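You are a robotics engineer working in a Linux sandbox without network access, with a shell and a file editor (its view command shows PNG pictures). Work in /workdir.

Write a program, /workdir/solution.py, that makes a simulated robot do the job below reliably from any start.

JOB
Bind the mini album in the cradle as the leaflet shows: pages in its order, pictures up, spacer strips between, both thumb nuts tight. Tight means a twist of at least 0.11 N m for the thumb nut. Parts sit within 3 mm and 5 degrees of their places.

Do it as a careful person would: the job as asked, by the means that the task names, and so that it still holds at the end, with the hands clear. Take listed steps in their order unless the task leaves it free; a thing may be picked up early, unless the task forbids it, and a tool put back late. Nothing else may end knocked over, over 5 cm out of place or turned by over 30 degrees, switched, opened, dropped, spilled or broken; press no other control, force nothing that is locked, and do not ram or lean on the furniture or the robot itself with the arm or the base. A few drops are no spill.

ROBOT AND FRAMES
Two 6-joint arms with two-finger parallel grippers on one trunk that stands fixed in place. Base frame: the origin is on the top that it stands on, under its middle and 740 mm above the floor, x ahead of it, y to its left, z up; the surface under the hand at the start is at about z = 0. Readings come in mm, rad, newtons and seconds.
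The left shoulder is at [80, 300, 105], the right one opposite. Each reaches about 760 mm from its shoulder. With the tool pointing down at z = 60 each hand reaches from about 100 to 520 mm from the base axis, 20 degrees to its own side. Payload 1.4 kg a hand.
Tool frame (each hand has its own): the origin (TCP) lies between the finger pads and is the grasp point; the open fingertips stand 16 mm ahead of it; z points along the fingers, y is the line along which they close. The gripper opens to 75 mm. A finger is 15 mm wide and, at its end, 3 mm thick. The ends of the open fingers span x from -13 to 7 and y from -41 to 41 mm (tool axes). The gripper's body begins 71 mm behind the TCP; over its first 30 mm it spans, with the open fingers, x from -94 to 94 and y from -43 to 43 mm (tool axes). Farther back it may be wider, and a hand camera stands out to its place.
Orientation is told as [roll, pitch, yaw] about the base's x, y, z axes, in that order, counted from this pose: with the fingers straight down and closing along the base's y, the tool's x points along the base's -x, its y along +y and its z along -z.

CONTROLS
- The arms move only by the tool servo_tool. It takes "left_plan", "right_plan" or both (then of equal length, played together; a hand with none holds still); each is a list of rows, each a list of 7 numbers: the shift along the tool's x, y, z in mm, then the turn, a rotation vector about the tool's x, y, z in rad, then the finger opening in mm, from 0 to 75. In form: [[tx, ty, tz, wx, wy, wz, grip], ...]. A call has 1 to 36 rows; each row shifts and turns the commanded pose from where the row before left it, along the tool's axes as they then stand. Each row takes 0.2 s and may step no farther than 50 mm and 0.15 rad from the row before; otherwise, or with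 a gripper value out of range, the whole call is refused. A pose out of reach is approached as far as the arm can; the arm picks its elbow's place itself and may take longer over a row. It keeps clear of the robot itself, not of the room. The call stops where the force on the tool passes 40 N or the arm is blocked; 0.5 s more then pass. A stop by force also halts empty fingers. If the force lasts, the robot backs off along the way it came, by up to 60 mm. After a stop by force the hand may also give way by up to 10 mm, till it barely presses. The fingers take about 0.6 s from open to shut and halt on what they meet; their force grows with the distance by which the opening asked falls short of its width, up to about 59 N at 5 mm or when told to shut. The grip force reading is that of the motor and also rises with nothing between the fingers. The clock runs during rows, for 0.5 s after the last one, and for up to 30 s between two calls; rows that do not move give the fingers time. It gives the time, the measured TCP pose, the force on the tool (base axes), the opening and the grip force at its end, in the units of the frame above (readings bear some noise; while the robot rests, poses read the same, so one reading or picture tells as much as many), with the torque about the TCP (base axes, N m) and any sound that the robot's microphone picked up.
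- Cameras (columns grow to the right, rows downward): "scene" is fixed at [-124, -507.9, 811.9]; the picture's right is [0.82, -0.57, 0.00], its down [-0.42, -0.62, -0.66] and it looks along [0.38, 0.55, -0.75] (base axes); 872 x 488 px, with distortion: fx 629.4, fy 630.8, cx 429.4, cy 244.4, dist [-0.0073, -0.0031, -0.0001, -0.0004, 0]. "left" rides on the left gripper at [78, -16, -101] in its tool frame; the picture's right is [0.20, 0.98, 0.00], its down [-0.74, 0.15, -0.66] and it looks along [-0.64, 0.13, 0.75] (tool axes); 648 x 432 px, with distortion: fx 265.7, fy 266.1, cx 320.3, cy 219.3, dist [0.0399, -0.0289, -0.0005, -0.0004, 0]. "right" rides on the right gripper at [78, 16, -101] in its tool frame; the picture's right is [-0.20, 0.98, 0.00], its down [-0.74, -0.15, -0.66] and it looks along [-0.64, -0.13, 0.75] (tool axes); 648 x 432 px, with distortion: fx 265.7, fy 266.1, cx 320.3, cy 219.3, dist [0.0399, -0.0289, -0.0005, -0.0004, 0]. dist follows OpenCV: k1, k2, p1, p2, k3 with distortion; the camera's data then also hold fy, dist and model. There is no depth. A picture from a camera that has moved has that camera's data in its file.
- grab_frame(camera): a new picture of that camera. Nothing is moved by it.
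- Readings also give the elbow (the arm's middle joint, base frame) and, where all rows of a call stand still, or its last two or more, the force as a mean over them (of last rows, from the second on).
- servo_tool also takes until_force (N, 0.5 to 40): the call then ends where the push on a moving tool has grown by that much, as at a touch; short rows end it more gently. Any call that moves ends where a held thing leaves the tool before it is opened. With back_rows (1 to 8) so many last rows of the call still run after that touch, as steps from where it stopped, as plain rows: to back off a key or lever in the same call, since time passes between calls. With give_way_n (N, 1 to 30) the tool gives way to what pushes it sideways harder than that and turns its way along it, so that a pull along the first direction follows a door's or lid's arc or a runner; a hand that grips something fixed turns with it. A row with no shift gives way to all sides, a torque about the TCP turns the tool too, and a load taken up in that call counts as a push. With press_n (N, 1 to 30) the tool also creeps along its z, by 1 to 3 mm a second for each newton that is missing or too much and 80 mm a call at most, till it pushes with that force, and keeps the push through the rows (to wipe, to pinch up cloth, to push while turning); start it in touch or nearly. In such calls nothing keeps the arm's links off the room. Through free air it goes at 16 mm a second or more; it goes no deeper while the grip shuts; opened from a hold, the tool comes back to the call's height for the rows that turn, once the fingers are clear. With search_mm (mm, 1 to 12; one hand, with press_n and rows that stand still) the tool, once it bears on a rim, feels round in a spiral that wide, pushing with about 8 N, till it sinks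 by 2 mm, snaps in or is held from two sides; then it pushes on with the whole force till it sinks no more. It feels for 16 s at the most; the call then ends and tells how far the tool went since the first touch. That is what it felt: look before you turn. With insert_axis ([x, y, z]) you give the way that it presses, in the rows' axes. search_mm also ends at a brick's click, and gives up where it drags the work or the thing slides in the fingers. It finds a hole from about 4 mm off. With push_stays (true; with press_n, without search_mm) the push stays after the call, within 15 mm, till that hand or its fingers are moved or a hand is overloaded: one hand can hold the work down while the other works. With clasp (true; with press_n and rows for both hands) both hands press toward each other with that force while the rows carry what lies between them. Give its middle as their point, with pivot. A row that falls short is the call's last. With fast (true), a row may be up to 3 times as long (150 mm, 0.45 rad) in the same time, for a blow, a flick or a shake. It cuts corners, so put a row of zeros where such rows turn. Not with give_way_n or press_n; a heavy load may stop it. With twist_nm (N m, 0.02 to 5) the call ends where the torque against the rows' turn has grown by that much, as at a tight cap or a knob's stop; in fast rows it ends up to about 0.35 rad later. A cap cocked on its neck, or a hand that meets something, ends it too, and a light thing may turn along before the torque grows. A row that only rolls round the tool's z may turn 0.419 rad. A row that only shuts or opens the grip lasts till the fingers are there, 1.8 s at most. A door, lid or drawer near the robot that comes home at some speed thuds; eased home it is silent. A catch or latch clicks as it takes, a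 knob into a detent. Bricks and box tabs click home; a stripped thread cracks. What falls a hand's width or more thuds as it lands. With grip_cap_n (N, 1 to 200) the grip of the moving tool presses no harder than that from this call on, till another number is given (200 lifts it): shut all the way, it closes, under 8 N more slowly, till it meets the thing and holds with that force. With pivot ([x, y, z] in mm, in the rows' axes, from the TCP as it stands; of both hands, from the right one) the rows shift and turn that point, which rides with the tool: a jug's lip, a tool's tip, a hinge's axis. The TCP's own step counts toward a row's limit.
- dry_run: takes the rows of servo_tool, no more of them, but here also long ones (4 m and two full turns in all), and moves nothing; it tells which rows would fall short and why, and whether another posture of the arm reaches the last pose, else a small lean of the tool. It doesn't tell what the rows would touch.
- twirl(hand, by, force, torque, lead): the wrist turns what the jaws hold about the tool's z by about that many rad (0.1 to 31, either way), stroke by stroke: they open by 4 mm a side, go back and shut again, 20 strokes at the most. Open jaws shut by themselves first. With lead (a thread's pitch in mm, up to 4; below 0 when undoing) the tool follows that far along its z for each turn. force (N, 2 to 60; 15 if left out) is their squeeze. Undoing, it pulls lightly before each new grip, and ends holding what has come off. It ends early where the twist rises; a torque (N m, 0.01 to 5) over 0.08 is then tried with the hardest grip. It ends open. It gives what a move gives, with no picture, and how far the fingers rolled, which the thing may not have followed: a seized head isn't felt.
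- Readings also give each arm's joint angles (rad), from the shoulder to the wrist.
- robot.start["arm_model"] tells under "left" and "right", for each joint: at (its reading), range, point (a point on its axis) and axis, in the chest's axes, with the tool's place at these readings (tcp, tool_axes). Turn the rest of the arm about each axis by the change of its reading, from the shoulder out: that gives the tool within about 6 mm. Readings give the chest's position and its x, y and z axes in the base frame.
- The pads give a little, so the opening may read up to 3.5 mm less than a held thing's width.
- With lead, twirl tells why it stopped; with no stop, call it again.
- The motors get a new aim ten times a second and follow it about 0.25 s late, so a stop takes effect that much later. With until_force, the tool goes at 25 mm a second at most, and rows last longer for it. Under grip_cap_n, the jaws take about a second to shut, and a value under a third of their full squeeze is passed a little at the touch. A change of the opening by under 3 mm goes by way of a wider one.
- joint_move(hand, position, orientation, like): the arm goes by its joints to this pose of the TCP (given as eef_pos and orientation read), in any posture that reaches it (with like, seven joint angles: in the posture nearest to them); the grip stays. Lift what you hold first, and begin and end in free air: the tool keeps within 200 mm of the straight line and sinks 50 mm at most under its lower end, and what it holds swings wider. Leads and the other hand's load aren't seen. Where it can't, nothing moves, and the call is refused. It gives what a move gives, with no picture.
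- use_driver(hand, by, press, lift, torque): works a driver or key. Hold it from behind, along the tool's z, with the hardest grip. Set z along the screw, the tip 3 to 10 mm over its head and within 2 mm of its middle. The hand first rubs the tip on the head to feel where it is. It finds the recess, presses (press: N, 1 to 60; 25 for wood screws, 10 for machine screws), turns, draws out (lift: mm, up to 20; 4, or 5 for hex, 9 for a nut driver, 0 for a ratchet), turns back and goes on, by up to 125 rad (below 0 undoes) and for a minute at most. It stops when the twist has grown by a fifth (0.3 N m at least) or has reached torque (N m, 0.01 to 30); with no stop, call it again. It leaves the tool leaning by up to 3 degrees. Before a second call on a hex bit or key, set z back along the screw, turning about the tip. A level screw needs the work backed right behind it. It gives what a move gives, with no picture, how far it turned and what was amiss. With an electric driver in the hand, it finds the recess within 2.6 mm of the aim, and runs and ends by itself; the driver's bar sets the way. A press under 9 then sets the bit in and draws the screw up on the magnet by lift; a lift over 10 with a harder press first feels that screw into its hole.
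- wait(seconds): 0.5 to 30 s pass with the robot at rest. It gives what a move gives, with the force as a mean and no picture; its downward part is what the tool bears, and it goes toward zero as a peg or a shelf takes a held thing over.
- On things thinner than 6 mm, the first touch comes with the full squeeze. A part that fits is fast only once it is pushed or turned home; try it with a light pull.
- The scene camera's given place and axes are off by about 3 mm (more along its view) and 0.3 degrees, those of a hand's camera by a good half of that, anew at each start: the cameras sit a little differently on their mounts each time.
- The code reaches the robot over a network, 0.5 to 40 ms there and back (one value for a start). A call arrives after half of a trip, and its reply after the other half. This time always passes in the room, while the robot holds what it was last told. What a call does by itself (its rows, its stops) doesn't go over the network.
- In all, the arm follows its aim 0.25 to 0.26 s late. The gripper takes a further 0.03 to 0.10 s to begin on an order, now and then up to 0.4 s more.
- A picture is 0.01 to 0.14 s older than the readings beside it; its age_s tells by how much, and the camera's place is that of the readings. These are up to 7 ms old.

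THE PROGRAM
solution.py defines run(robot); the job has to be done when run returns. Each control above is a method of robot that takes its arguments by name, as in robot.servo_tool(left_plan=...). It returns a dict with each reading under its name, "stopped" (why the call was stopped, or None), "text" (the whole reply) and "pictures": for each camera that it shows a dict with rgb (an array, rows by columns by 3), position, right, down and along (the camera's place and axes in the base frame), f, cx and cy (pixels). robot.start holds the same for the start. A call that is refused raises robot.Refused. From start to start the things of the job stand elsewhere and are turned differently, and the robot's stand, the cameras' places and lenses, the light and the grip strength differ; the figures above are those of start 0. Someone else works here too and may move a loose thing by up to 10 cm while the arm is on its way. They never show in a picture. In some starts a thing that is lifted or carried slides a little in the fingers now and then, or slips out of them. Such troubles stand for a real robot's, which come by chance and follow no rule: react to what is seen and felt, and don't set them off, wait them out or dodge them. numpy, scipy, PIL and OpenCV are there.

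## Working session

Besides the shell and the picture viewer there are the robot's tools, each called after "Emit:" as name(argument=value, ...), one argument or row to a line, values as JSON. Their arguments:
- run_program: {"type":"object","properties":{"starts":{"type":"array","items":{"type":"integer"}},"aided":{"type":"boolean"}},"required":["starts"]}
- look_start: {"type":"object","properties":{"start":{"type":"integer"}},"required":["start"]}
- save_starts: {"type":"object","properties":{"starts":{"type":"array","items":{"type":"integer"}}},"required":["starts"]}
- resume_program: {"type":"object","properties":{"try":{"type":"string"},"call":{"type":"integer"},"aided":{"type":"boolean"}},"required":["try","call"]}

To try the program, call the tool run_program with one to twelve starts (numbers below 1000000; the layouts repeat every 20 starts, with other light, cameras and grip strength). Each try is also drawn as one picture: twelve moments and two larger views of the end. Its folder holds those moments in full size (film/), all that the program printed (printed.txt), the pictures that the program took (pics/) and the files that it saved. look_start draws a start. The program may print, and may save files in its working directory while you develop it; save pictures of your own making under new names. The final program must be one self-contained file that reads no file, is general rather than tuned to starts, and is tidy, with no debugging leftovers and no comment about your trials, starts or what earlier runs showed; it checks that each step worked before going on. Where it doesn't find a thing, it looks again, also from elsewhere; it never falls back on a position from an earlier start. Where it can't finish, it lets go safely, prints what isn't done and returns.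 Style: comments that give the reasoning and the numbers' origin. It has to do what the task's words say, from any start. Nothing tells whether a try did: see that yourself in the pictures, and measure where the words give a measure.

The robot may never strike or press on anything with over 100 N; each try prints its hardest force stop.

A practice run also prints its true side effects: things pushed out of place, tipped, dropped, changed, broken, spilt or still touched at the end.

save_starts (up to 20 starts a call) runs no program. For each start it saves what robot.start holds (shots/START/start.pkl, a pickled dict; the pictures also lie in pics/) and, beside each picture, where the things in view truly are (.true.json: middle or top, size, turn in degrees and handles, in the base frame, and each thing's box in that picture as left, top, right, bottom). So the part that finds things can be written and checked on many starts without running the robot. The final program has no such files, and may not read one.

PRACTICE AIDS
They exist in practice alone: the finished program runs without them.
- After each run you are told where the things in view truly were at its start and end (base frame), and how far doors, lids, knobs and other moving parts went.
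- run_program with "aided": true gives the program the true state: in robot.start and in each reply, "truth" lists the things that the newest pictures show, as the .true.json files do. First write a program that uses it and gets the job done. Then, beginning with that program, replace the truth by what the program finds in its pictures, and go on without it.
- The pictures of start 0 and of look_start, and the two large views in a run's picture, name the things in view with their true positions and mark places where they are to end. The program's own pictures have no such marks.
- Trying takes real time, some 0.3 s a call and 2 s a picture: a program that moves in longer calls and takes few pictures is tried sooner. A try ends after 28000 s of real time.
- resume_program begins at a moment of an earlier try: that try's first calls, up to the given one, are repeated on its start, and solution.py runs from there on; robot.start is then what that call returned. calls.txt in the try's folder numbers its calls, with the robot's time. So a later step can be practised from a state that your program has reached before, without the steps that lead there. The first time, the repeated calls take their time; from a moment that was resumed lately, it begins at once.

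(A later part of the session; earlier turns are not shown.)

```bash
cd /workdir; cat src/70_job.py | sed -n 1,420p
```

```text
# ---------------------------------------------------------------------------
# The job
# ---------------------------------------------------------------------------

CLEAR = 95.0    # fingertips travel this high: the posts reach up to z = 76, a nut on a post's tip to 86
SQUEEZE = 30.0  # N, for carrying
TOUCH = 8.0     # N; the joints' friction alone makes the vertical force read up to 4 N
DEPTH = 9.5     # the fingertips reach this far below a part on a rest, so that it may slide some way
SEATED = 3.5    # mm: a picture gives a part's height to 2 mm, and one that has caught is 5 mm high or more
STROKE = 1.8    # rad that the hand turns to either side of straight ahead; the last joint ends at 2.06
TWIST = 0.16    # N m: the 0.11 asked for, and half as much again for the coarse torque reading
ATTEMPTS = 5


class Trouble(Exception):
    """A step did not work."""


def note(*a):
    pass


Plan = namedtuple("Plan", "cost arm grasp pose seat")


class Job:
    def __init__(self, robot):
        self.robot = robot
        self.left, self.right = self.arms = [Arm(robot, name) for name in ("left", "right")]
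        self.working = None  # the arm that is out of its parking place
        self.mat = None
        self.cradle, self.post_cover, self.top_cover = Cradle(), PostCover(), PatternedCover()
        self.pages = {colour: Page(colour) for colour in PAGE_COLOURS}
        self.strips, self.nuts = [Strip() for _ in range(5)], [Nut() for _ in range(2)]
        self.parts = [self.post_cover, self.top_cover, *self.pages.values(), *self.strips, *self.nuts]
        self.album = Album()

    @property
    def missing(self):
        """The parts that are not yet in their places."""
        return [part for part in self.parts if part not in self.album.parts + self.album.nuts]

    # -- getting about --

    def rise(self, arm):
        arm.go(raised(arm.pose, max(CLEAR + FINGERTIP - arm.pose[2, 3], 3)), pace=15, fine=True)

    def park(self):
        """The arms refuse to bring their tools closer together than some 200 mm."""
        if self.working:
            self.travel(self.working, upright(230, self.working.side * 370, 190, 0))
            self.working = None

    def travel(self, arm, goal):
        """Up, across and down to the goal, after the other arm has made way."""
        if self.working is not arm:
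            self.park()
        self.working = arm
        here, height = arm.pose, CLEAR + FINGERTIP
        way = [goal]
        if np.linalg.norm((goal - here)[:2, 3]) > 12 or np.linalg.norm(difference(here, goal)[3:]) > 0.3:
            way = [raised(pose, height - pose[2, 3]) for pose in (here, goal) if pose[2, 3] < height - 3] + way
        if not arm.go(*way, pace=25 if arm.load else 35):
            raise Trouble(f"the {arm.name} arm did not get through: {arm.reading['stopped']}")

    # -- finding things --

    def find_mat(self):
        self.mat = find_mat(View(self.robot.start["pictures"]["scene"]))
        if self.mat is None:
            for arm in self.arms:  # they may hide too much of it
                self.travel(arm, upright(150, arm.side * 520, 250, arm.side * 1.2))
                self.working = None
            self.mat = find_mat(View(self.robot.grab_frame(camera="scene")["pictures"]["scene"]))
        if self.mat is None:
            raise Trouble("the mat is not to be seen")
        # The scene camera misplaces the mat by up to 20 mm, the hand at its start pose by about 3 mm.
        self.left.mat = self.mat
        if self.left.look().sure:
            self.mat = shift(*(self.left.read_pose() - self.left.pose)[:2, 3]) @ self.mat
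        for arm in self.arms:
            arm.mat, arm.sightings = self.mat, []
            arm.look()

    def survey(self, lanes):
        """Pictures from lines along the mat, so many mm beyond its middle, each camera looking inward."""
        views = []
        for arm in (self.right, self.left):
            for lane, distance in product(lanes, (325, 195, 80)):
                self.travel(arm, self.mat @ upright(lane, arm.side * distance, 125, -arm.side * np.pi / 2))
                views.append(arm.look())
        return [view for view in views if view.sure]

    def find_cradle(self, views):
        """Someone may have moved it. Once parts lie in it, the uppermost shows where it is."""
        cradle, album = self.cradle, self.album
        if cradle.pose is None:
            cradle.pose = next(iter(search(cradle, views, self.mat, MAT_TOP)), None)
            return cradle.pose is not None
        top = album.parts[-1] if album.parts else cradle
        was = album.place_of(top, album.thick - top.thick) if album.parts else cradle.pose
        result = fit(top.edges, nearest_views(views, was), was, LYING)
        note('cradle', result.share, result.count, difference(was, result.pose))
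        # If it is nowhere to be seen, something has fallen onto it.
        for pose in [] if top.is_shown_by(result) else search(top, views, self.mat, was[2, 3])[:1]:
            change = level(*pose[:2, 3], 0, wrap(yaw_of(pose) - yaw_of(was), top.period)) @ shift(*-was[:2, 3])
            cradle.pose = change @ cradle.pose
            album.pose = None if album.pose is None else change @ album.pose
        return True

    def find_parts(self, parts, views):
        """Give each of these parts the best pose that nothing else has taken."""
        for part in parts:
            part.pose = None
        for part in parts:
            for support in part.supports:
                if part.pose is None:
                    alike = [other for other in parts if other.name == part.name and other.pose is None]
                    for other, pose in zip(alike, search(part, views, self.mat, support, [self.cradle, *parts])):
                        other.pose = pose

    def look_round(self, wanted):
        """Find the cradle and the loose parts anew; look from elsewhere too while a wanted one is not found."""
        loose = [part for part in self.missing if all(part is not arm.load for arm in self.arms)]
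        views = []
        for lanes in ((0,), (-95, 85)):
            views += self.survey(lanes)
            if not views or not self.find_cradle(views):
                lost = [self.cradle]
                continue
            self.find_parts(loose, views)
            lost = [part for part in wanted if part.pose is None]
            note('found', [(part.name, None if part.pose is None else part.pose[:3, 3].round().tolist()) for part in loose])
            if not lost:
                return
        raise Trouble(f"the {lost[0].name} is not to be found")

    def read_leaflet(self):
        arm, views = self.left, []
        for places in (((100, -40, 220), (100, 130, 220)), ((70, 45, 260), (110, -110, 200), (110, 220, 200))):
            arm.grip = 0.0  # shut fingers hide less of it
            for place in places:
                self.travel(arm, self.mat @ frame(turn((0, -0.7, 0)), place) @ FINGERS_DOWN)
                views.append(arm.look())
            arm.grip = WIDE_OPEN
            order = page_order(views, self.mat)
            if order:
                return [self.pages[colour] for colour in order]
        raise Trouble("the leaflet cannot be read")

    # -- planning --

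    def grasp_of(self, part, yaw, lean):
        """The tool's pose in a part's frame: across its width, leaning about the line along which it closes."""
        floor = MAT_TOP
        if self.cradle.covers(part.pose):
            floor = self.album.pose[2, 3] + self.album.thick if self.album.parts else MAT_TOP + Cradle.thick
        depth = min(DEPTH, max(part.pose[2, 3] - floor, 0) - part.thick / 8)
        middle = part.thick / 2
        return upright(0, 0, middle, yaw) @ frame(turn((0, lean, 0))) @ shift(z=middle + depth - FINGERTIP)

    def over_seat(self, arm, seat, in_hand, height):
        """The strain and the tool's pose that holds a part over its seat, this high above the album's underside.

        At the end of its reach the tool cannot point straight down. A board may then roll a
        little about the line of its holes, which still lets it slide down the posts.
        """
        options = []
        for roll in (0, 0.05, -0.05, 0.1, -0.1):
            rolled = frame(turn((roll, 0, 0)), (0, POST_Y, height)) @ shift(y=-POST_Y)
            goal = self.album.pose @ rolled @ seat @ inverse(in_hand)
            options.append((arm.strain(goal) + 0.4 * abs(roll), goal))
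            if options[-1][0] < 0.02:
                break
        return min(options, key=lambda option: option[0])

    def holding(self, arm, height):
        """The tool's pose that holds its load over the load's seat."""
        return self.over_seat(arm, arm.load.seat, arm.in_hand, height)[1]

    def choices(self, arm, part):
        """The ways to handle a part: the tool's yaw on it, which of its like poses counts, and its seat."""
        if not isinstance(part, Nut):
            return [(yaw, part.pose @ level(0, 0, 0, half), part.seat)
                    for yaw in (0, np.pi) for half in np.arange(0, 6, part.period)]
        ahead = arm.bearing(self.album.pose) - yaw_of(self.album.pose)
        return [(0, level(*part.pose[:3, 3], arm.bearing(part.pose)), level(x, POST_Y, 0, ahead + 0.5 * STROKE))
                for x in self.album.free_posts]

    def plan(self, part):
        """The arm and the grasp that suit both taking and placing."""
        options = [Plan(np.inf, None, None, part.pose, part.seat)]
        for lean in (0, 0.12, -0.12, 0.25, -0.25):
            for arm in self.arms:
                for yaw, pose, seat in self.choices(arm, part):
                    grasp = self.grasp_of(part, yaw, lean)
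                    taking = arm.strain(pose @ grasp)
                    if taking < AT_LIMIT + 0.2:
                        placing = self.over_seat(arm, seat, inverse(grasp), part.rim + 3)[0]
                        far = sum(arm.distance(place) for place in (pose, self.album.pose @ seat))
                        cost = taking + 3 * placing + 0.15 * abs(lean) + 2e-5 * far
                        options.append(Plan(cost, arm, grasp, pose, seat))
            if min(option.cost for option in options) < 0.035:
                break
        return min(options, key=lambda option: option.cost)

    def choose_album_pose(self):
        """The cradle takes the album either way round. The leaflet has the posts on the far side."""
        options = []
        for yaw in (0, np.pi):
            self.album.pose = pose = self.cradle.pose @ level(0, 0, Cradle.ledge, yaw)
            cost = max(self.plan(part).cost for part in (self.post_cover, self.top_cover, *self.pages.values()))
            options.append((cost - 0.2 * (inverse(self.mat) @ pose)[0, 1], pose))
            note('album option', np.degrees(yaw_of(pose)), cost)
        self.album.pose = min(options, key=lambda option: option[0])[1]

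    # -- taking and letting go --

    def see_lying(self, arm, part):
        view = arm.look()
        result = fit_around(part, [view], part.pose, LYING)
        note('lying', part.name, view.sure, result.share, result.count, difference(part.pose, result.pose))
        if not part.is_shown_by(result):
            raise Trouble(f"the {part.name} is no longer where it was")
        part.pose = result.pose

    def see_held(self, arm):
        """Measure the load; it may have slid in the fingers. Gives the picture."""
        part = arm.load
        if not arm.spans(part):
            raise Trouble(f"the {part.name} has slipped out of the fingers")
        view = arm.look()
        result = fit_around(part, [view], arm.pose @ arm.in_hand, part.slip, enough=arm.load_share - 0.04)
        note('held', part.name, view.sure, result.share, result.count, difference(arm.in_hand, inverse(arm.pose) @ result.pose), arm.opening, arm.read('contact_force'))
        if not part.is_shown_by(result):
            raise Trouble(f"the {part.name} is not in the fingers as it was")
        part.pose, arm.in_hand, arm.load_share = result.pose, inverse(arm.pose) @ result.pose, result.share
        return view

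    def take(self, arm, part, grasp):
        def goal(height):
            pose = raised(part.pose @ grasp, height)
            return frame(arm.nearest(pose)[:3, :3], pose[:3, 3])

        arm.grip = part.width + 13
        self.travel(arm, goal(part.height + 27))
        self.see_lying(arm, part)
        for attempt in range(5):
            # The rests' cross-bars, 4 mm high, lie 9 mm beside the parts: the fingers close in before they pass them.
            if not arm.go(goal(0 if attempt else 4), pace=8, fine=attempt > 0, until_force=2 * TOUCH):
                raise Trouble(f"the fingers met something beside the {part.name}")
            self.see_lying(arm, part)
            error = (goal(0) - arm.pose)[:3, 3]
            note('grasp error', error)
            if attempt and abs(error[2]) < 0.9 + 0.2 * attempt and np.linalg.norm(error[:2]) < 1.2 + 0.3 * attempt:
                break
            arm.grip = part.width + 8
        arm.set_grip(0, grip_cap_n=SQUEEZE)
        note('shut', arm.opening, arm.read('finger_force'))
        if not arm.spans(part):
            raise Trouble(f"the fingers did not close on the {part.name}")
        # Shutting centres and squares the part between the fingers.
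        x, _, z = (inverse(arm.pose) @ part.pose)[:3, 3]
        arm.load, arm.in_hand, arm.load_share = part, frame(inverse(grasp)[:3, :3], (x, 0, z)), 1.0
        arm.taken_from = start = arm.pose
        if tilt_of(part.pose) > 0.04:
            # A part that hangs aslant on a post is wedged till it lies level.
            start = level(*part.pose[:2, 3], carry(part.pose, part.leads)[:, 2].max(), yaw_of(part.pose))
            start = start @ inverse(arm.in_hand)
            arm.go(start, pace=3, fine=True)
        arm.go(raised(start, 18), pace=6, fine=True)
        self.see_held(arm)

    def fetch(self, part):
        """The arm that holds the part, after taking it if need be."""
        for arm in self.arms:
            if arm.load is part:
                return arm
        if part.pose is None:
            raise Trouble(f"the {part.name} is not in sight")
        cost, arm, grasp, part.pose, part.seat = self.plan(part)
        if arm is None:
            raise Trouble(f"the {part.name} is out of reach")
        note('PLAN', part.name, arm.name, cost, grasp[:3, 0])
        self.take(arm, part, grasp)
        return arm

    def let_go(self, arm, width):
        """Open a little, for a picture stands 5 mm from a strip, and rise straight up."""
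        arm.set_grip(width + 3.5)
        arm.load = None
        arm.go(raised(arm.pose, 16), pace=8, fine=True)
        arm.grip = WIDE_OPEN
        self.rise(arm)

    # -- stacking --

    def see_cradle(self, view, boxes):
        result = fit_around(self.cradle, [view], self.cradle.pose, (4, 4, 0.05, 0.001, 0.001, 0.06), boxes)
        note('cradle', result.share, result.count, difference(self.cradle.pose, result.pose))
        if not self.cradle.is_shown_by(result):
            raise Trouble("the cradle is no longer where it was")
        self.album.pose = result.pose @ inverse(self.cradle.pose) @ self.album.pose
        self.cradle.pose = result.pose

    def see_album(self, view, boxes=(), but=None):
        """The top part shows where the posts are to within its play on them, their own outlines show the rest."""
        album, top = self.album, self.album.parts[-1]
        middle, seat = np.mean(top.holes, axis=0), album.place_of(top, album.thick - top.thick)
        # Until the nuts are tight, the boards sag by up to 2 degrees about the line of their holes.
        result = fit_about(middle, top.edges, [view], seat, (1.5, 1.5, 0.2, 0.03, 0.003, 0.02), boxes)
        if not top.is_shown_by(result):
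            note('album', view.sure, result.share, result.count, difference(seat, result.pose))
            raise Trouble("the album is no longer where it was")
        rough = level(*carry(result.pose, middle)[:2], album.pose[2, 3], yaw_of(result.pose @ inverse(top.seat)))
        rough = rough @ shift(y=-POST_Y)
        marks = fit(lambda eye: album.marks(eye, but), [view], rough, (0.5, 0.5, 0.05, 0.001, 0.001, 0.007),
                    boxes, reaches=(3, 2, 2))
        note('album', view.sure, result.share, result.count, marks.share, marks.count, difference(album.pose, marks.pose), (marks.pose - rough)[:2, 3])
        album.pose = marks.pose

    def guide_down(self, arm, end):
        """Lower the load to the height end() above the album's underside, lined up as it passes its rim.

        A joint that reverses first stands still for 3 mm, which bends the path. So the part is lined
        up while it sinks, a picture to each step. A post's tip finds a hole from 1.4 mm off.
        """
        part, rim = arm.load, arm.load.rim
        for step in range(25):
            self.see_held(arm)
            aside, heights = self.album.misfit(part, 0)
            pressing = arm.read("contact_force")[2] > TOUCH
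            note('guide', aside, heights, pressing)
            if heights.max() < rim - 1 and aside < 1.5:
                if pressing or heights.max() < end() + 1:
                    return
                aim = max(end(), heights.mean() - 12)
            elif heights.min() < rim + 1 and (pressing or aside > 1.2 or np.ptp(heights) > 1.5):
                arm.go(raised(arm.pose, rim + 5 - heights.min()), pace=3)  # it has caught: lift it clear
                continue
            elif aside < 0.55 + 0.02 * step and heights.max() < rim + 3.5 and np.ptp(heights) < 1.5:
                aim = max(end() - 1, rim - 5)
            else:
                aim = max(rim + 1.5, heights.mean() - 3)
            arm.go(self.holding(arm, aim), pace=3, fine=True, until_force=2.5 * TOUCH)
        raise Trouble(f"the {part.name} caught on its way down")

    def set_on(self, arm, end):
        """Bring the load to its seat, by way of a place beside it from which the seat can be seen."""
        part = arm.load
        above = self.holding(arm, part.rim + (18 if self.album.parts else 29))
        self.travel(arm, shift(*self.album.pose[:2, 1] * -(35 + part.width / 2)) @ above)
        view = self.see_held(arm)
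        (self.see_album if self.album.parts else self.see_cradle)(view, part.boxes(part.pose))
        arm.go(self.holding(arm, part.rim + 18), self.holding(arm, part.rim + 7), pace=20)
        self.guide_down(arm, end)

    def is_threaded(self, part):
        """Whether the part lies over its seat, at whatever height."""
        if part.pose is None or any(arm.load is part for arm in self.arms):
            return False
        aside, heights = self.album.misfit(part, 0)
        return aside < 4 and heights.max() < part.rim - 1

    def press_down(self, arm, part):
        """A board that has stuck on the posts slides on when the shut fingers push between them."""
        def over(height):
            return self.album.pose @ upright(0, POST_Y, height + FINGERTIP, yaw)

        yaw = arm.bearing(self.album.pose) - yaw_of(self.album.pose)
        arm.grip = 0.0
        self.travel(arm, over(POST_TOP + 8))
        arm.go(over(self.album.thick + part.thick), pace=4, until_force=2 * TOUCH)
        self.let_go(arm, 0)

    def see_seated(self, arm, part):
        """Measure the part that was let go over its seat. Gives whether it is down, and the picture."""
        view, height = arm.look(), self.album.thick
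        seat = self.album.place_of(part, height)
        results = [fit_around(part, [view], guess, (1, 1, 3, 0.05, 0.05, 0.02), enough=1) for guess in (seat, part.pose)]
        result = results[results[1].share > results[0].share + 0.03]
        part.pose = result.pose
        note('seated', result.share, result.count, difference(seat, result.pose), *self.album.misfit(part, height))
        if not part.is_shown_by(result):
            raise Trouble(f"the {part.name} is not on its seat")
        return self.album.misfit(part, height)[1].max() < SEATED, view

    def stack(self, part):
        def end():
            """The fingertips come down on the stack before the part does; it slides the rest of the way."""
            reach = -carry(inverse(arm.in_hand), (0, 0, FINGERTIP))[2]
            return self.album.thick + max(0, reach + 0.5) if self.album.parts else 0

        if self.is_threaded(part):  # it has slipped out of the fingers into place
            arm = min(self.arms, key=lambda arm: arm.distance(self.album.pose))
            self.travel(arm, upright(*self.album.pose[:2, 3], CLEAR + FINGERTIP, arm.bearing(self.album.pose)))
        else:
            arm = self.fetch(part)
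            self.set_on(arm, end)
            self.let_go(arm, part.width)
        down, view = self.see_seated(arm, part)
        if not down and self.album.parts and self.is_threaded(part):
            self.press_down(arm, part)
            down, view = self.see_seated(arm, part)
        if not down:
            raise Trouble(f"the {part.name} has caught above its seat")
        self.album.parts.append(part)

    # -- the nuts --

    def at_nut(self, arm, nut, angle, height=0):
        """The tool's pose round a nut on its post, turned by an angle from straight ahead, its tips at the head's foot."""
        return upright(*nut.pose[:2, 3], nut.pose[2, 3] + 3 + FINGERTIP + height, arm.bearing(nut.pose) + angle)

    def see_nut(self, arm, nut):
        """Its post gives the nut's place, so that one picture shows its height."""
        view, height = arm.look(), nut.pose[2, 3] - self.album.pose[2, 3]
        self.see_album(view, nut.boxes(nut.pose), but=nut.seat[0, 3])
        result = fit_around(nut, [view], self.album.place_of(nut, height), (0.05, 0.3, 3, 0.002, 0.002, 0.002))
        note('nut', view.sure, result.share, result.count, (inverse(self.album.pose) @ result.pose)[:3, 3], (inverse(self.album.pose) @ arm.pose)[:3, 3])
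```

```bash
cd /workdir; sed -n 420,520p src/70_job.py; cat src/60_things.py
```

```text
        note('nut', view.sure, result.share, result.count, (inverse(self.album.pose) @ result.pose)[:3, 3], (inverse(self.album.pose) @ arm.pose)[:3, 3])
        if not nut.is_shown_by(result):
            raise Trouble("the thumb nut is not on its post")
        nut.pose = result.pose

    def grip_nut(self, arm, nut):
        """Close round the nut at the start of a stroke."""
        for attempt in range(4):
            self.see_nut(arm, nut)
            goal = self.at_nut(arm, nut, STROKE)
            if np.linalg.norm((goal - arm.pose)[:3, 3]) < 1.0 + 0.2 * attempt:
                break
            arm.go(goal, pace=5, fine=True, until_force=2.5 * TOUCH)
        arm.set_grip(0, grip_cap_n=40)  # the pads then slip on the knurl at about 0.3 N m, which spares the thread
        if not arm.spans(nut):
            raise Trouble("the fingers did not close on the thumb nut")

    def turn_nut(self, arm, nut, angle, pace):
        """Turn the held nut clockwise. Tells whether the twist stopped that."""
        start = frame(arm.pose[:3, :3], np.r_[nut.pose[:2, 3], arm.pose[2, 3]])
        arm.swivel(start, nut.pose[:3, 3], -angle, pace, twist_nm=TWIST)
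        note('turned', arm.read('moment'), arm.read('contact_force'), float(yaw_of(inverse(start) @ arm.pose)))
        return "twist" in (arm.reading["stopped"] or "")

    def screw_down(self, nut):
        """With a pitch of 1 mm, the 6.4 mm from the post's tip to the cover take a dozen strokes."""
        arm = min(self.arms, key=lambda arm: 2e-5 * arm.distance(nut.pose) + max(
            arm.strain(self.at_nut(arm, nut, angle)) for angle in (-STROKE, 0, STROKE)))
        arm.grip = nut.width + 14
        self.travel(arm, self.at_nut(arm, nut, STROKE, 20))
        stops = 0
        for _ in range(22):
            self.grip_nut(arm, nut)
            # A stop comes 0.25 s late. So after one, a short slow stroke checks that the nut holds the twist.
            stopped = self.turn_nut(arm, nut, *((0.5, 0.03) if stops else (2 * STROKE, 0.13)))
            stops = stops + 1 if stopped else 0
            if stops == 2:
                break
            arm.set_grip(nut.width + 14)
            back = wrap(arm.bearing(nut.pose) - yaw_of(arm.pose @ FINGERS_DOWN)) + STROKE
            arm.swivel(self.at_nut(arm, nut, STROKE - back), nut.pose[:3, 3], back, 0.35, fast=True)
        self.let_go(arm, nut.width + 8)
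        self.see_nut(arm, nut)
        if stops < 2 or self.album.misfit(nut, self.album.thick)[1].max() > 2:
            raise Trouble("the thumb nut did not come down tight")
        self.album.nuts.append(nut)

    def fasten(self, nut):
        if not self.is_threaded(nut):
            arm = self.fetch(nut)
            self.set_on(arm, lambda: POST_TOP - 2)  # there its thread meets the post's
            # Half a turn before letting go makes the thread bite.
            arm.swivel(arm.pose, nut.pose[:3, 3], -1.5 * STROKE, 0.13, twist_nm=TWIST)
            self.let_go(arm, nut.width + 4)
        self.screw_down(nut)

    # -- the whole --

    def free_hand(self):
        """After a mishap: let go of whatever is not carried, and rise clear."""
        arm = self.working
        if arm and arm.load and arm.spans(arm.load):
            self.rise(arm)
        elif arm:
            self.let_go(arm, arm.opening + 3 if arm.opening > 5 else 0)

    def persist(self, step, part):
        """Whatever goes wrong, things may no longer be where they were: look round, then go on from there."""
        for attempt in range(ATTEMPTS):
            try:
                if attempt:
                    self.look_round([part])
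                return step(part)
            except Trouble as trouble:
                print(f"Trouble: {trouble}.")
                note('TROUBLE', trouble)
                self.free_hand()
        raise Trouble(f"{ATTEMPTS} attempts at the {part.name} have failed")

    def bind(self):
        self.find_mat()
        self.look_round(self.parts)
        pages = self.read_leaflet()
        note([page.name for page in pages])
        self.choose_album_pose()
        self.persist(self.stack, self.post_cover)
        for strip, board in zip(self.strips, [*pages, self.top_cover]):
            self.persist(self.stack, strip)
            self.persist(self.stack, board)
        for nut in self.nuts:
            self.persist(self.fasten, nut)

    def clear_hands(self):
        """Put back what is still held, and park."""
        self.free_hand()
        for arm in self.arms:
            if arm.load:
                self.travel(arm, raised(arm.taken_from, 20))
                arm.go(raised(arm.taken_from, 1), pace=4, until_force=2 * TOUCH)
                self.let_go(arm, arm.load.width + 4)
        self.park()
# ---------------------------------------------------------------------------
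# The things of the job. Sizes are measured in pictures located by the grid.
# ---------------------------------------------------------------------------
# A thing's frame lies in the middle of its underside: x along its length, y toward its holes, z up.

RAIL_TOP = 20.0      # the drying rests stand 12 mm high on the mat
POST_X, POST_Y = 35.0, 19.0
POST_TOP = 44.0      # above the post cover's underside

# Colours as log(red / green), log(blue / green) and log brightness, each relative to the mat's,
# which takes out the light and the camera's cast; then the spread of the hue and of the brightness.
COLOURS = {"red": (1.17, -0.24, -0.3, 0.25, 0.8), "yellow": (0.27, -1.25, 0.05, 0.25, 0.8),
           "green": (-0.59, -0.44, -0.55, 0.2, 0.8), "blue": (-0.5, 0.33, -0.1, 0.2, 0.8),
           "brown": (0.35, -0.49, 0.1, 0.08, 0.8), "wood": (0.22, -0.34, 0.25, 0.07, 0.8),
           "dark": (0.1, 0.02, -1.0, 0.08, 0.45), "pale": (0.02, -0.15, 0.5, 0.16, 0.35),
           "teal": (-0.17, -0.01, -0.35, 0.08, 0.6), "brass": (0.32, -1.1, -0.2, 0.28, 1.0)}


def likeness(colours, white, name):
    """From 0 to 1: how much like the named colour these are, where a grey thing has the colour white."""
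    red, blue, bright, hue_spread, bright_spread = COLOURS[name]
    logs = np.log((colours.clip(0) + 5) / (white + 5))
    hue = np.hypot(logs[..., 0] - logs[..., 1] - red, logs[..., 2] - logs[..., 1] - blue) / hue_spread
    return np.exp(-0.5 * (hue ** 4 + ((logs.mean(-1) - bright) / bright_spread) ** 4))


def post_edges(x, above, eye):
    """A post's outline above some height; its last 7 mm taper to a tip of 2 mm radius."""
    rows = [circle(x, POST_Y, POST_TOP, 2.0, count=12),
            cone_sides((x, POST_Y), (POST_TOP - 7, 2.95), (POST_TOP - 1, 2.15), eye)]
    if above < POST_TOP - 10:
        rows.append(cone_sides((x, POST_Y), (above + 1, 2.95), (POST_TOP - 7, 2.95), eye))
    return np.vstack(rows)


class Thing:
    name = "thing"
    period = 2 * np.pi                 # the turn after which it looks the same
    supports = (RAIL_TOP, MAT_TOP)     # heights at which it may lie
    holes = ((-POST_X, POST_Y, 0), (POST_X, POST_Y, 0))
    rim = POST_TOP                     # the height in the album at which it may catch on its way down
    least_count = 50                   # so many samples of its edges must be in view
    least_share = 0.62                 # with the right pose 75 to 99 % meet an edge, with a wrong one up to half
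    slip = (3, 0.6, 3, 0.03, 0.08, 0.02)  # leeway in the fingers: it may slide and pivot between them
    half, thick, height = (0.0, 0.0), 0.0, 0.0
    faces = ()                         # seen from above: colour, x from, x to, y from, y to
    bulges = ()                        # boxes (low corner, high corner) that may hide its own edges

    def __init__(self):
        self.pose = None
        self.seat = shift(y=POST_Y - self.holes[0][1])  # its place in the album's frame, but for the height

    @property
    def face_height(self):
        return self.thick

    @property
    def leads(self):
        """The points of its underside that must get past the rim."""
        return self.holes

    @property
    def width(self):
        return 2 * self.half[1]

    def outline(self, eye):
        raise NotImplementedError

    def edges(self, eye):
        rows = self.outline(eye)
        return rows[~hidden(rows[:, :3], eye, [(np.eye(4), *box) for box in self.bulges])]

    def board(self):
        return rectangle(-self.half[0], self.half[0], -self.half[1], self.half[1], self.thick)

    def hole_rims(self):
        return np.vstack([circle(x, y, self.thick, 3.45, count=16) for x, y, _ in self.holes])

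    def is_shown_by(self, result):
        return result.share > self.least_share and result.count >= self.least_count

    def covers(self, pose):
        return self.pose is not None and np.all(np.abs((inverse(self.pose) @ pose)[:2, 3]) < self.half)

    def boxes(self, pose):
        """What it hides of other things, with a margin for the blur of its own edges."""
        half = np.array(self.half) + 0.8
        return [(pose, (*-half, 0), (*half, self.thick)), *((pose, *box) for box in self.bulges)]


class Page(Thing):
    half, thick, height = (55.0, 29.0), 2.4, 6.0
    bulges = (((-46.8, -24.8, 2.4), (46.8, 3.8, 5.9)),)  # the picture stands proud of the page

    def __init__(self, colour):
        super().__init__()
        self.colour, self.name = colour, f"{colour} page"
        self.faces = ((colour, -55, 55, -29, 29), (None, -47, 47, -25, 4))

    def outline(self, eye):
        return np.vstack([self.board(), self.hole_rims(), rectangle(-47, 47, -25, 4, self.height, -1)])


class Strip(Thing):
    name, period = "spacer strip", np.pi
    holes = ((-POST_X, 0, 0), (POST_X, 0, 0))
    half, thick, height = (55.0, 10.0), 4.0, 4.0
    faces = (("brown", -55, 55, -10, 10),)

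    def outline(self, eye):
        return np.vstack([self.board(), self.hole_rims()])


class PostCover(Thing):
    name = "post cover"
    half, thick, height = (57.0, 30.0), 3.0, POST_TOP
    rim, leads = 6.0, ((-57, 0, 0), (57, 0, 0))  # its ends go between the cradle's walls
    faces = (("dark", -57, 57, -30, 30), ("pale", -47, 47, -25, 4))
    bulges = (((-46.8, -24.8, 3.0), (46.8, 3.8, 6.5)),)

    def outline(self, eye):
        return np.vstack([self.board(), rectangle(-47, 47, -25, 4, 6.6, -1),
                          *(post_edges(x, self.thick, eye) for x in (-POST_X, POST_X))])


class PatternedCover(Thing):
    name = "patterned cover"
    half, thick, height = (57.0, 30.0), 3.0, 3.0
    faces = (("dark", -57, 57, 8, 30), ("pale", -57, 57, -30, 8))

    def outline(self, eye):
        return np.vstack([self.board(), self.hole_rims(), segment((-55, 8.1, 3), (55, 8.1, 3), (0, 1, 0), -1)])


class Nut(Thing):
    """A knurled head, 20 mm across and 8 mm high, on a narrow collar."""

    name, period, supports = "thumb nut", 0.0, (MAT_TOP,)
    holes = ((0, 0, 0),)
    half, thick, height = (10.0, 10.0), 12.0, 12.0
    least_count, least_share = 20, 0.5  # it mirrors the dark gripper, so that parts of its outline fade
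    slip = (0.02, 0.3, 3, 0.002, 0.002, 0.002)  # it is too small to show its distance, and slides only downward
    faces = (("brass", -9, 9, -9, 9),)

    def outline(self, eye):
        """Its silhouette and hole. The near top edge is left out: its bevel glints now light, now dark."""
        top, foot = circle(0, 0, 11.7, 9.9, count=48), circle(0, 0, 3.7, 9.75, count=48)
        facing = ((eye - foot[:, :3]) * foot[:, 6:9]).sum(1) > 0
        return np.vstack([top[~facing], foot[facing], circle(0, 0, 12, 3.05, count=8),
                          cone_sides((0, 0), (4, 9.85), (11.5, 9.85), eye)])


class Cradle(Thing):
    name, period, supports = "cradle", np.pi, (MAT_TOP,)
    half, thick, height = (74.5, 50.8), 10.0, 30.0
    face_height = 22.0
    ledge = 24.0  # the post cover rests this high, between two wooden blocks with walls round it
    faces = (("teal", -75, 75, -50, 50), ("wood", -66, -40, -38, 38), ("wood", 40, 66, -38, 38))
    bulges = tuple((np.minimum(*corners) + 0.2, np.maximum(*corners) - 0.2)
                   for low, high in (((40, -38, 10), (65.5, 38, ledge)), ((57.7, -38, 10), (65.5, 38, 29)),
                                     ((40, 32, 10), (65.5, 38, 29)), ((40, -38, 10), (65.5, -32, 29)))
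                   for corners in (np.array([low, high]), np.array([low, high]) * (-1, 1, 1)))

    def outline(self, eye):
        """The edges of base and walls; their bevels make the walls look half a millimetre lower."""
        rows = [rectangle(-self.half[0], self.half[0], -self.half[1], self.half[1], 10, weight=0.1)]
        for end in (-1, 1):
            rows += [segment((65.6 * end, -36, 29.4), (65.6 * end, 36, 29.4), (end, 0, 0)),
                     segment((57.6 * end, -30, 29.4), (57.6 * end, 30, 29.4), (-end, 0, 0)),
                     segment((39.8 * end, -30, self.ledge), (39.8 * end, 30, self.ledge), (-end, 0, 0))]
            for side in (-1, 1):
                rows += [segment((41 * end, 38 * side, 29.6), (65 * end, 38 * side, 29.6), (0, side, 0)),
                         segment((41 * end, 32 * side, 29.6), (57 * end, 32 * side, 29.6), (0, -side, 0))]
        return np.vstack(rows)


class Album:
    """The post cover with what is stacked on it so far, in the post cover's frame."""

    def __init__(self):
        self.pose = None
        self.parts = []
        self.nuts = []  # those that are tight

    @property
    def thick(self):
        return sum(part.thick for part in self.parts)

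    @property
    def free_posts(self):
        return [x for x in (-POST_X, POST_X) if all(nut.seat[0, 3] != x for nut in self.nuts)]

    def place_of(self, part, height):
        return self.pose @ raised(part.seat, height)

    def misfit(self, part, height):
        """How far the part's leads lie beside their places at the most, and how high each is above that height."""
        errors = carry(part.pose, part.leads) - carry(self.place_of(part, height), part.leads)
        return np.linalg.norm(errors[:, :2], axis=1).max(), errors[:, 2]

    def marks(self, eye, but=None):
        """The outlines of the posts, or of the nuts on them."""
        rows = [post_edges(x, self.thick, eye) for x in self.free_posts if x != but]
        for nut in self.nuts:
            place = np.r_[nut.seat[:2, 3], self.thick]
            rows.append(nut.edges(eye - place) + np.r_[place, np.zeros(8)])
        return np.vstack(rows)


def colour_maps(names, views, plane, half_x, half_y, cell):
    """For each colour, a map of it on the plane from all views; steep looks count most."""
    sums, total = dict.fromkeys(names, 0.0), 1e-6
    for view in views:
        colours, seen, points = view.plan(plane, half_x, half_y, cell)
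        weight = seen * (unit(view.eye - points) @ plane[:3, 2]).clip(0) ** 8
        total = total + weight
        for name in names:
            sums[name] = sums[name] + weight * likeness(colours, view.mat_colour, name)
    return {name: (sums[name] / total).astype(np.float32) for name in names}, points


def colour_matches(thing, views, plane):
    """Poses on the plane, best first, at which the colours lie as on the thing's face."""
    cell, border = 2.0, 6.0
    names = {face[0] for face in thing.faces if face[0]}
    maps, points = colour_maps(names, views, plane, *(MAT_HALF + 40), cell)
    steps = int(np.hypot(*thing.half) / cell + 6)
    x, y = np.mgrid[-steps:steps + 1, -steps:steps + 1] * cell
    yaws = np.arange(0, max(thing.period, 0.01), np.radians(4))
    scores = np.zeros((len(yaws), *points.shape[:2]), np.float32)
    for score, yaw in zip(scores, yaws):
        u, v = np.cos(yaw) * x + np.sin(yaw) * y, np.cos(yaw) * y - np.sin(yaw) * x
        near = (np.abs(u) < thing.half[0] + border) & (np.abs(v) < thing.half[1] + border)
        for name in names:
            wanted = np.zeros(x.shape, bool)
            for colour, x0, x1, y0, y1 in thing.faces:
                wanted[(u > x0) & (u < x1) & (v > y0) & (v < y1)] = colour == name
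            kernel = wanted / wanted.sum() - (near & ~wanted) / (near & ~wanted).sum()
            score += cv2.filter2D(maps[name], -1, np.float32(kernel / len(names)), borderType=cv2.BORDER_CONSTANT)
    best = scores.max(0)
    peaks = np.argwhere((best == ndimage.maximum_filter(best, 13)) & (best > 0.25))
    return [(best[i, j], level(*points[i, j], yaw_of(plane) + yaws[scores[:, i, j].argmax()]))
            for i, j in sorted(peaks, key=lambda p: -best[p[0], p[1]])[:8]]


LYING = (4, 4, 0.2, 0.003, 0.003, 0.06)  # leeway of a thing that lies flat at a known height


def fit_around(thing, views, guess, leeway, boxes=(), enough=0.75):
    """Like fit(), but if too few samples meet an edge, try again from all round the guess.

    A fit finds its way from some 2 mm off, so only the directions with more leeway need new starts.
    """
    best = fit(thing.edges, views, guess, leeway, boxes)
    if best.share < enough:
        levers = (1, 1, 1, thing.half[1], thing.half[0], 0)
        for start in product(*((-1.25 * free, 0, 1.25 * free) if free * lever > 2 else (0,)
                               for free, lever in zip(leeway, levers))):
            if any(start):
                result = fit(thing.edges, views, guess @ frame(turn(start[3:]), start[:3]), leeway, boxes)
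                if result.share > best.share + 0.02 and result.count >= thing.least_count:
                    best = result
    return best


def nearest_views(views, pose):
    return sorted(views, key=lambda view: np.linalg.norm(view.eye - pose[:3, 3]))[:3]


def search(thing, views, mat, support, taken=()):
    """The poses, best first, where colours and edges fit the thing lying at that height, clear of those taken."""
    found = []
    for score, pose in colour_matches(thing, views, raised(mat, support + thing.face_height - MAT_TOP)):
        if not any(other.covers(pose) for other in taken):
            result = fit_around(thing, nearest_views(views, pose), raised(pose, -thing.face_height), LYING)
            if thing.is_shown_by(result):
                found.append((score + result.share, result.pose))
    return [pose for _, pose in sorted(found, key=lambda pair: -pair[0])]
```

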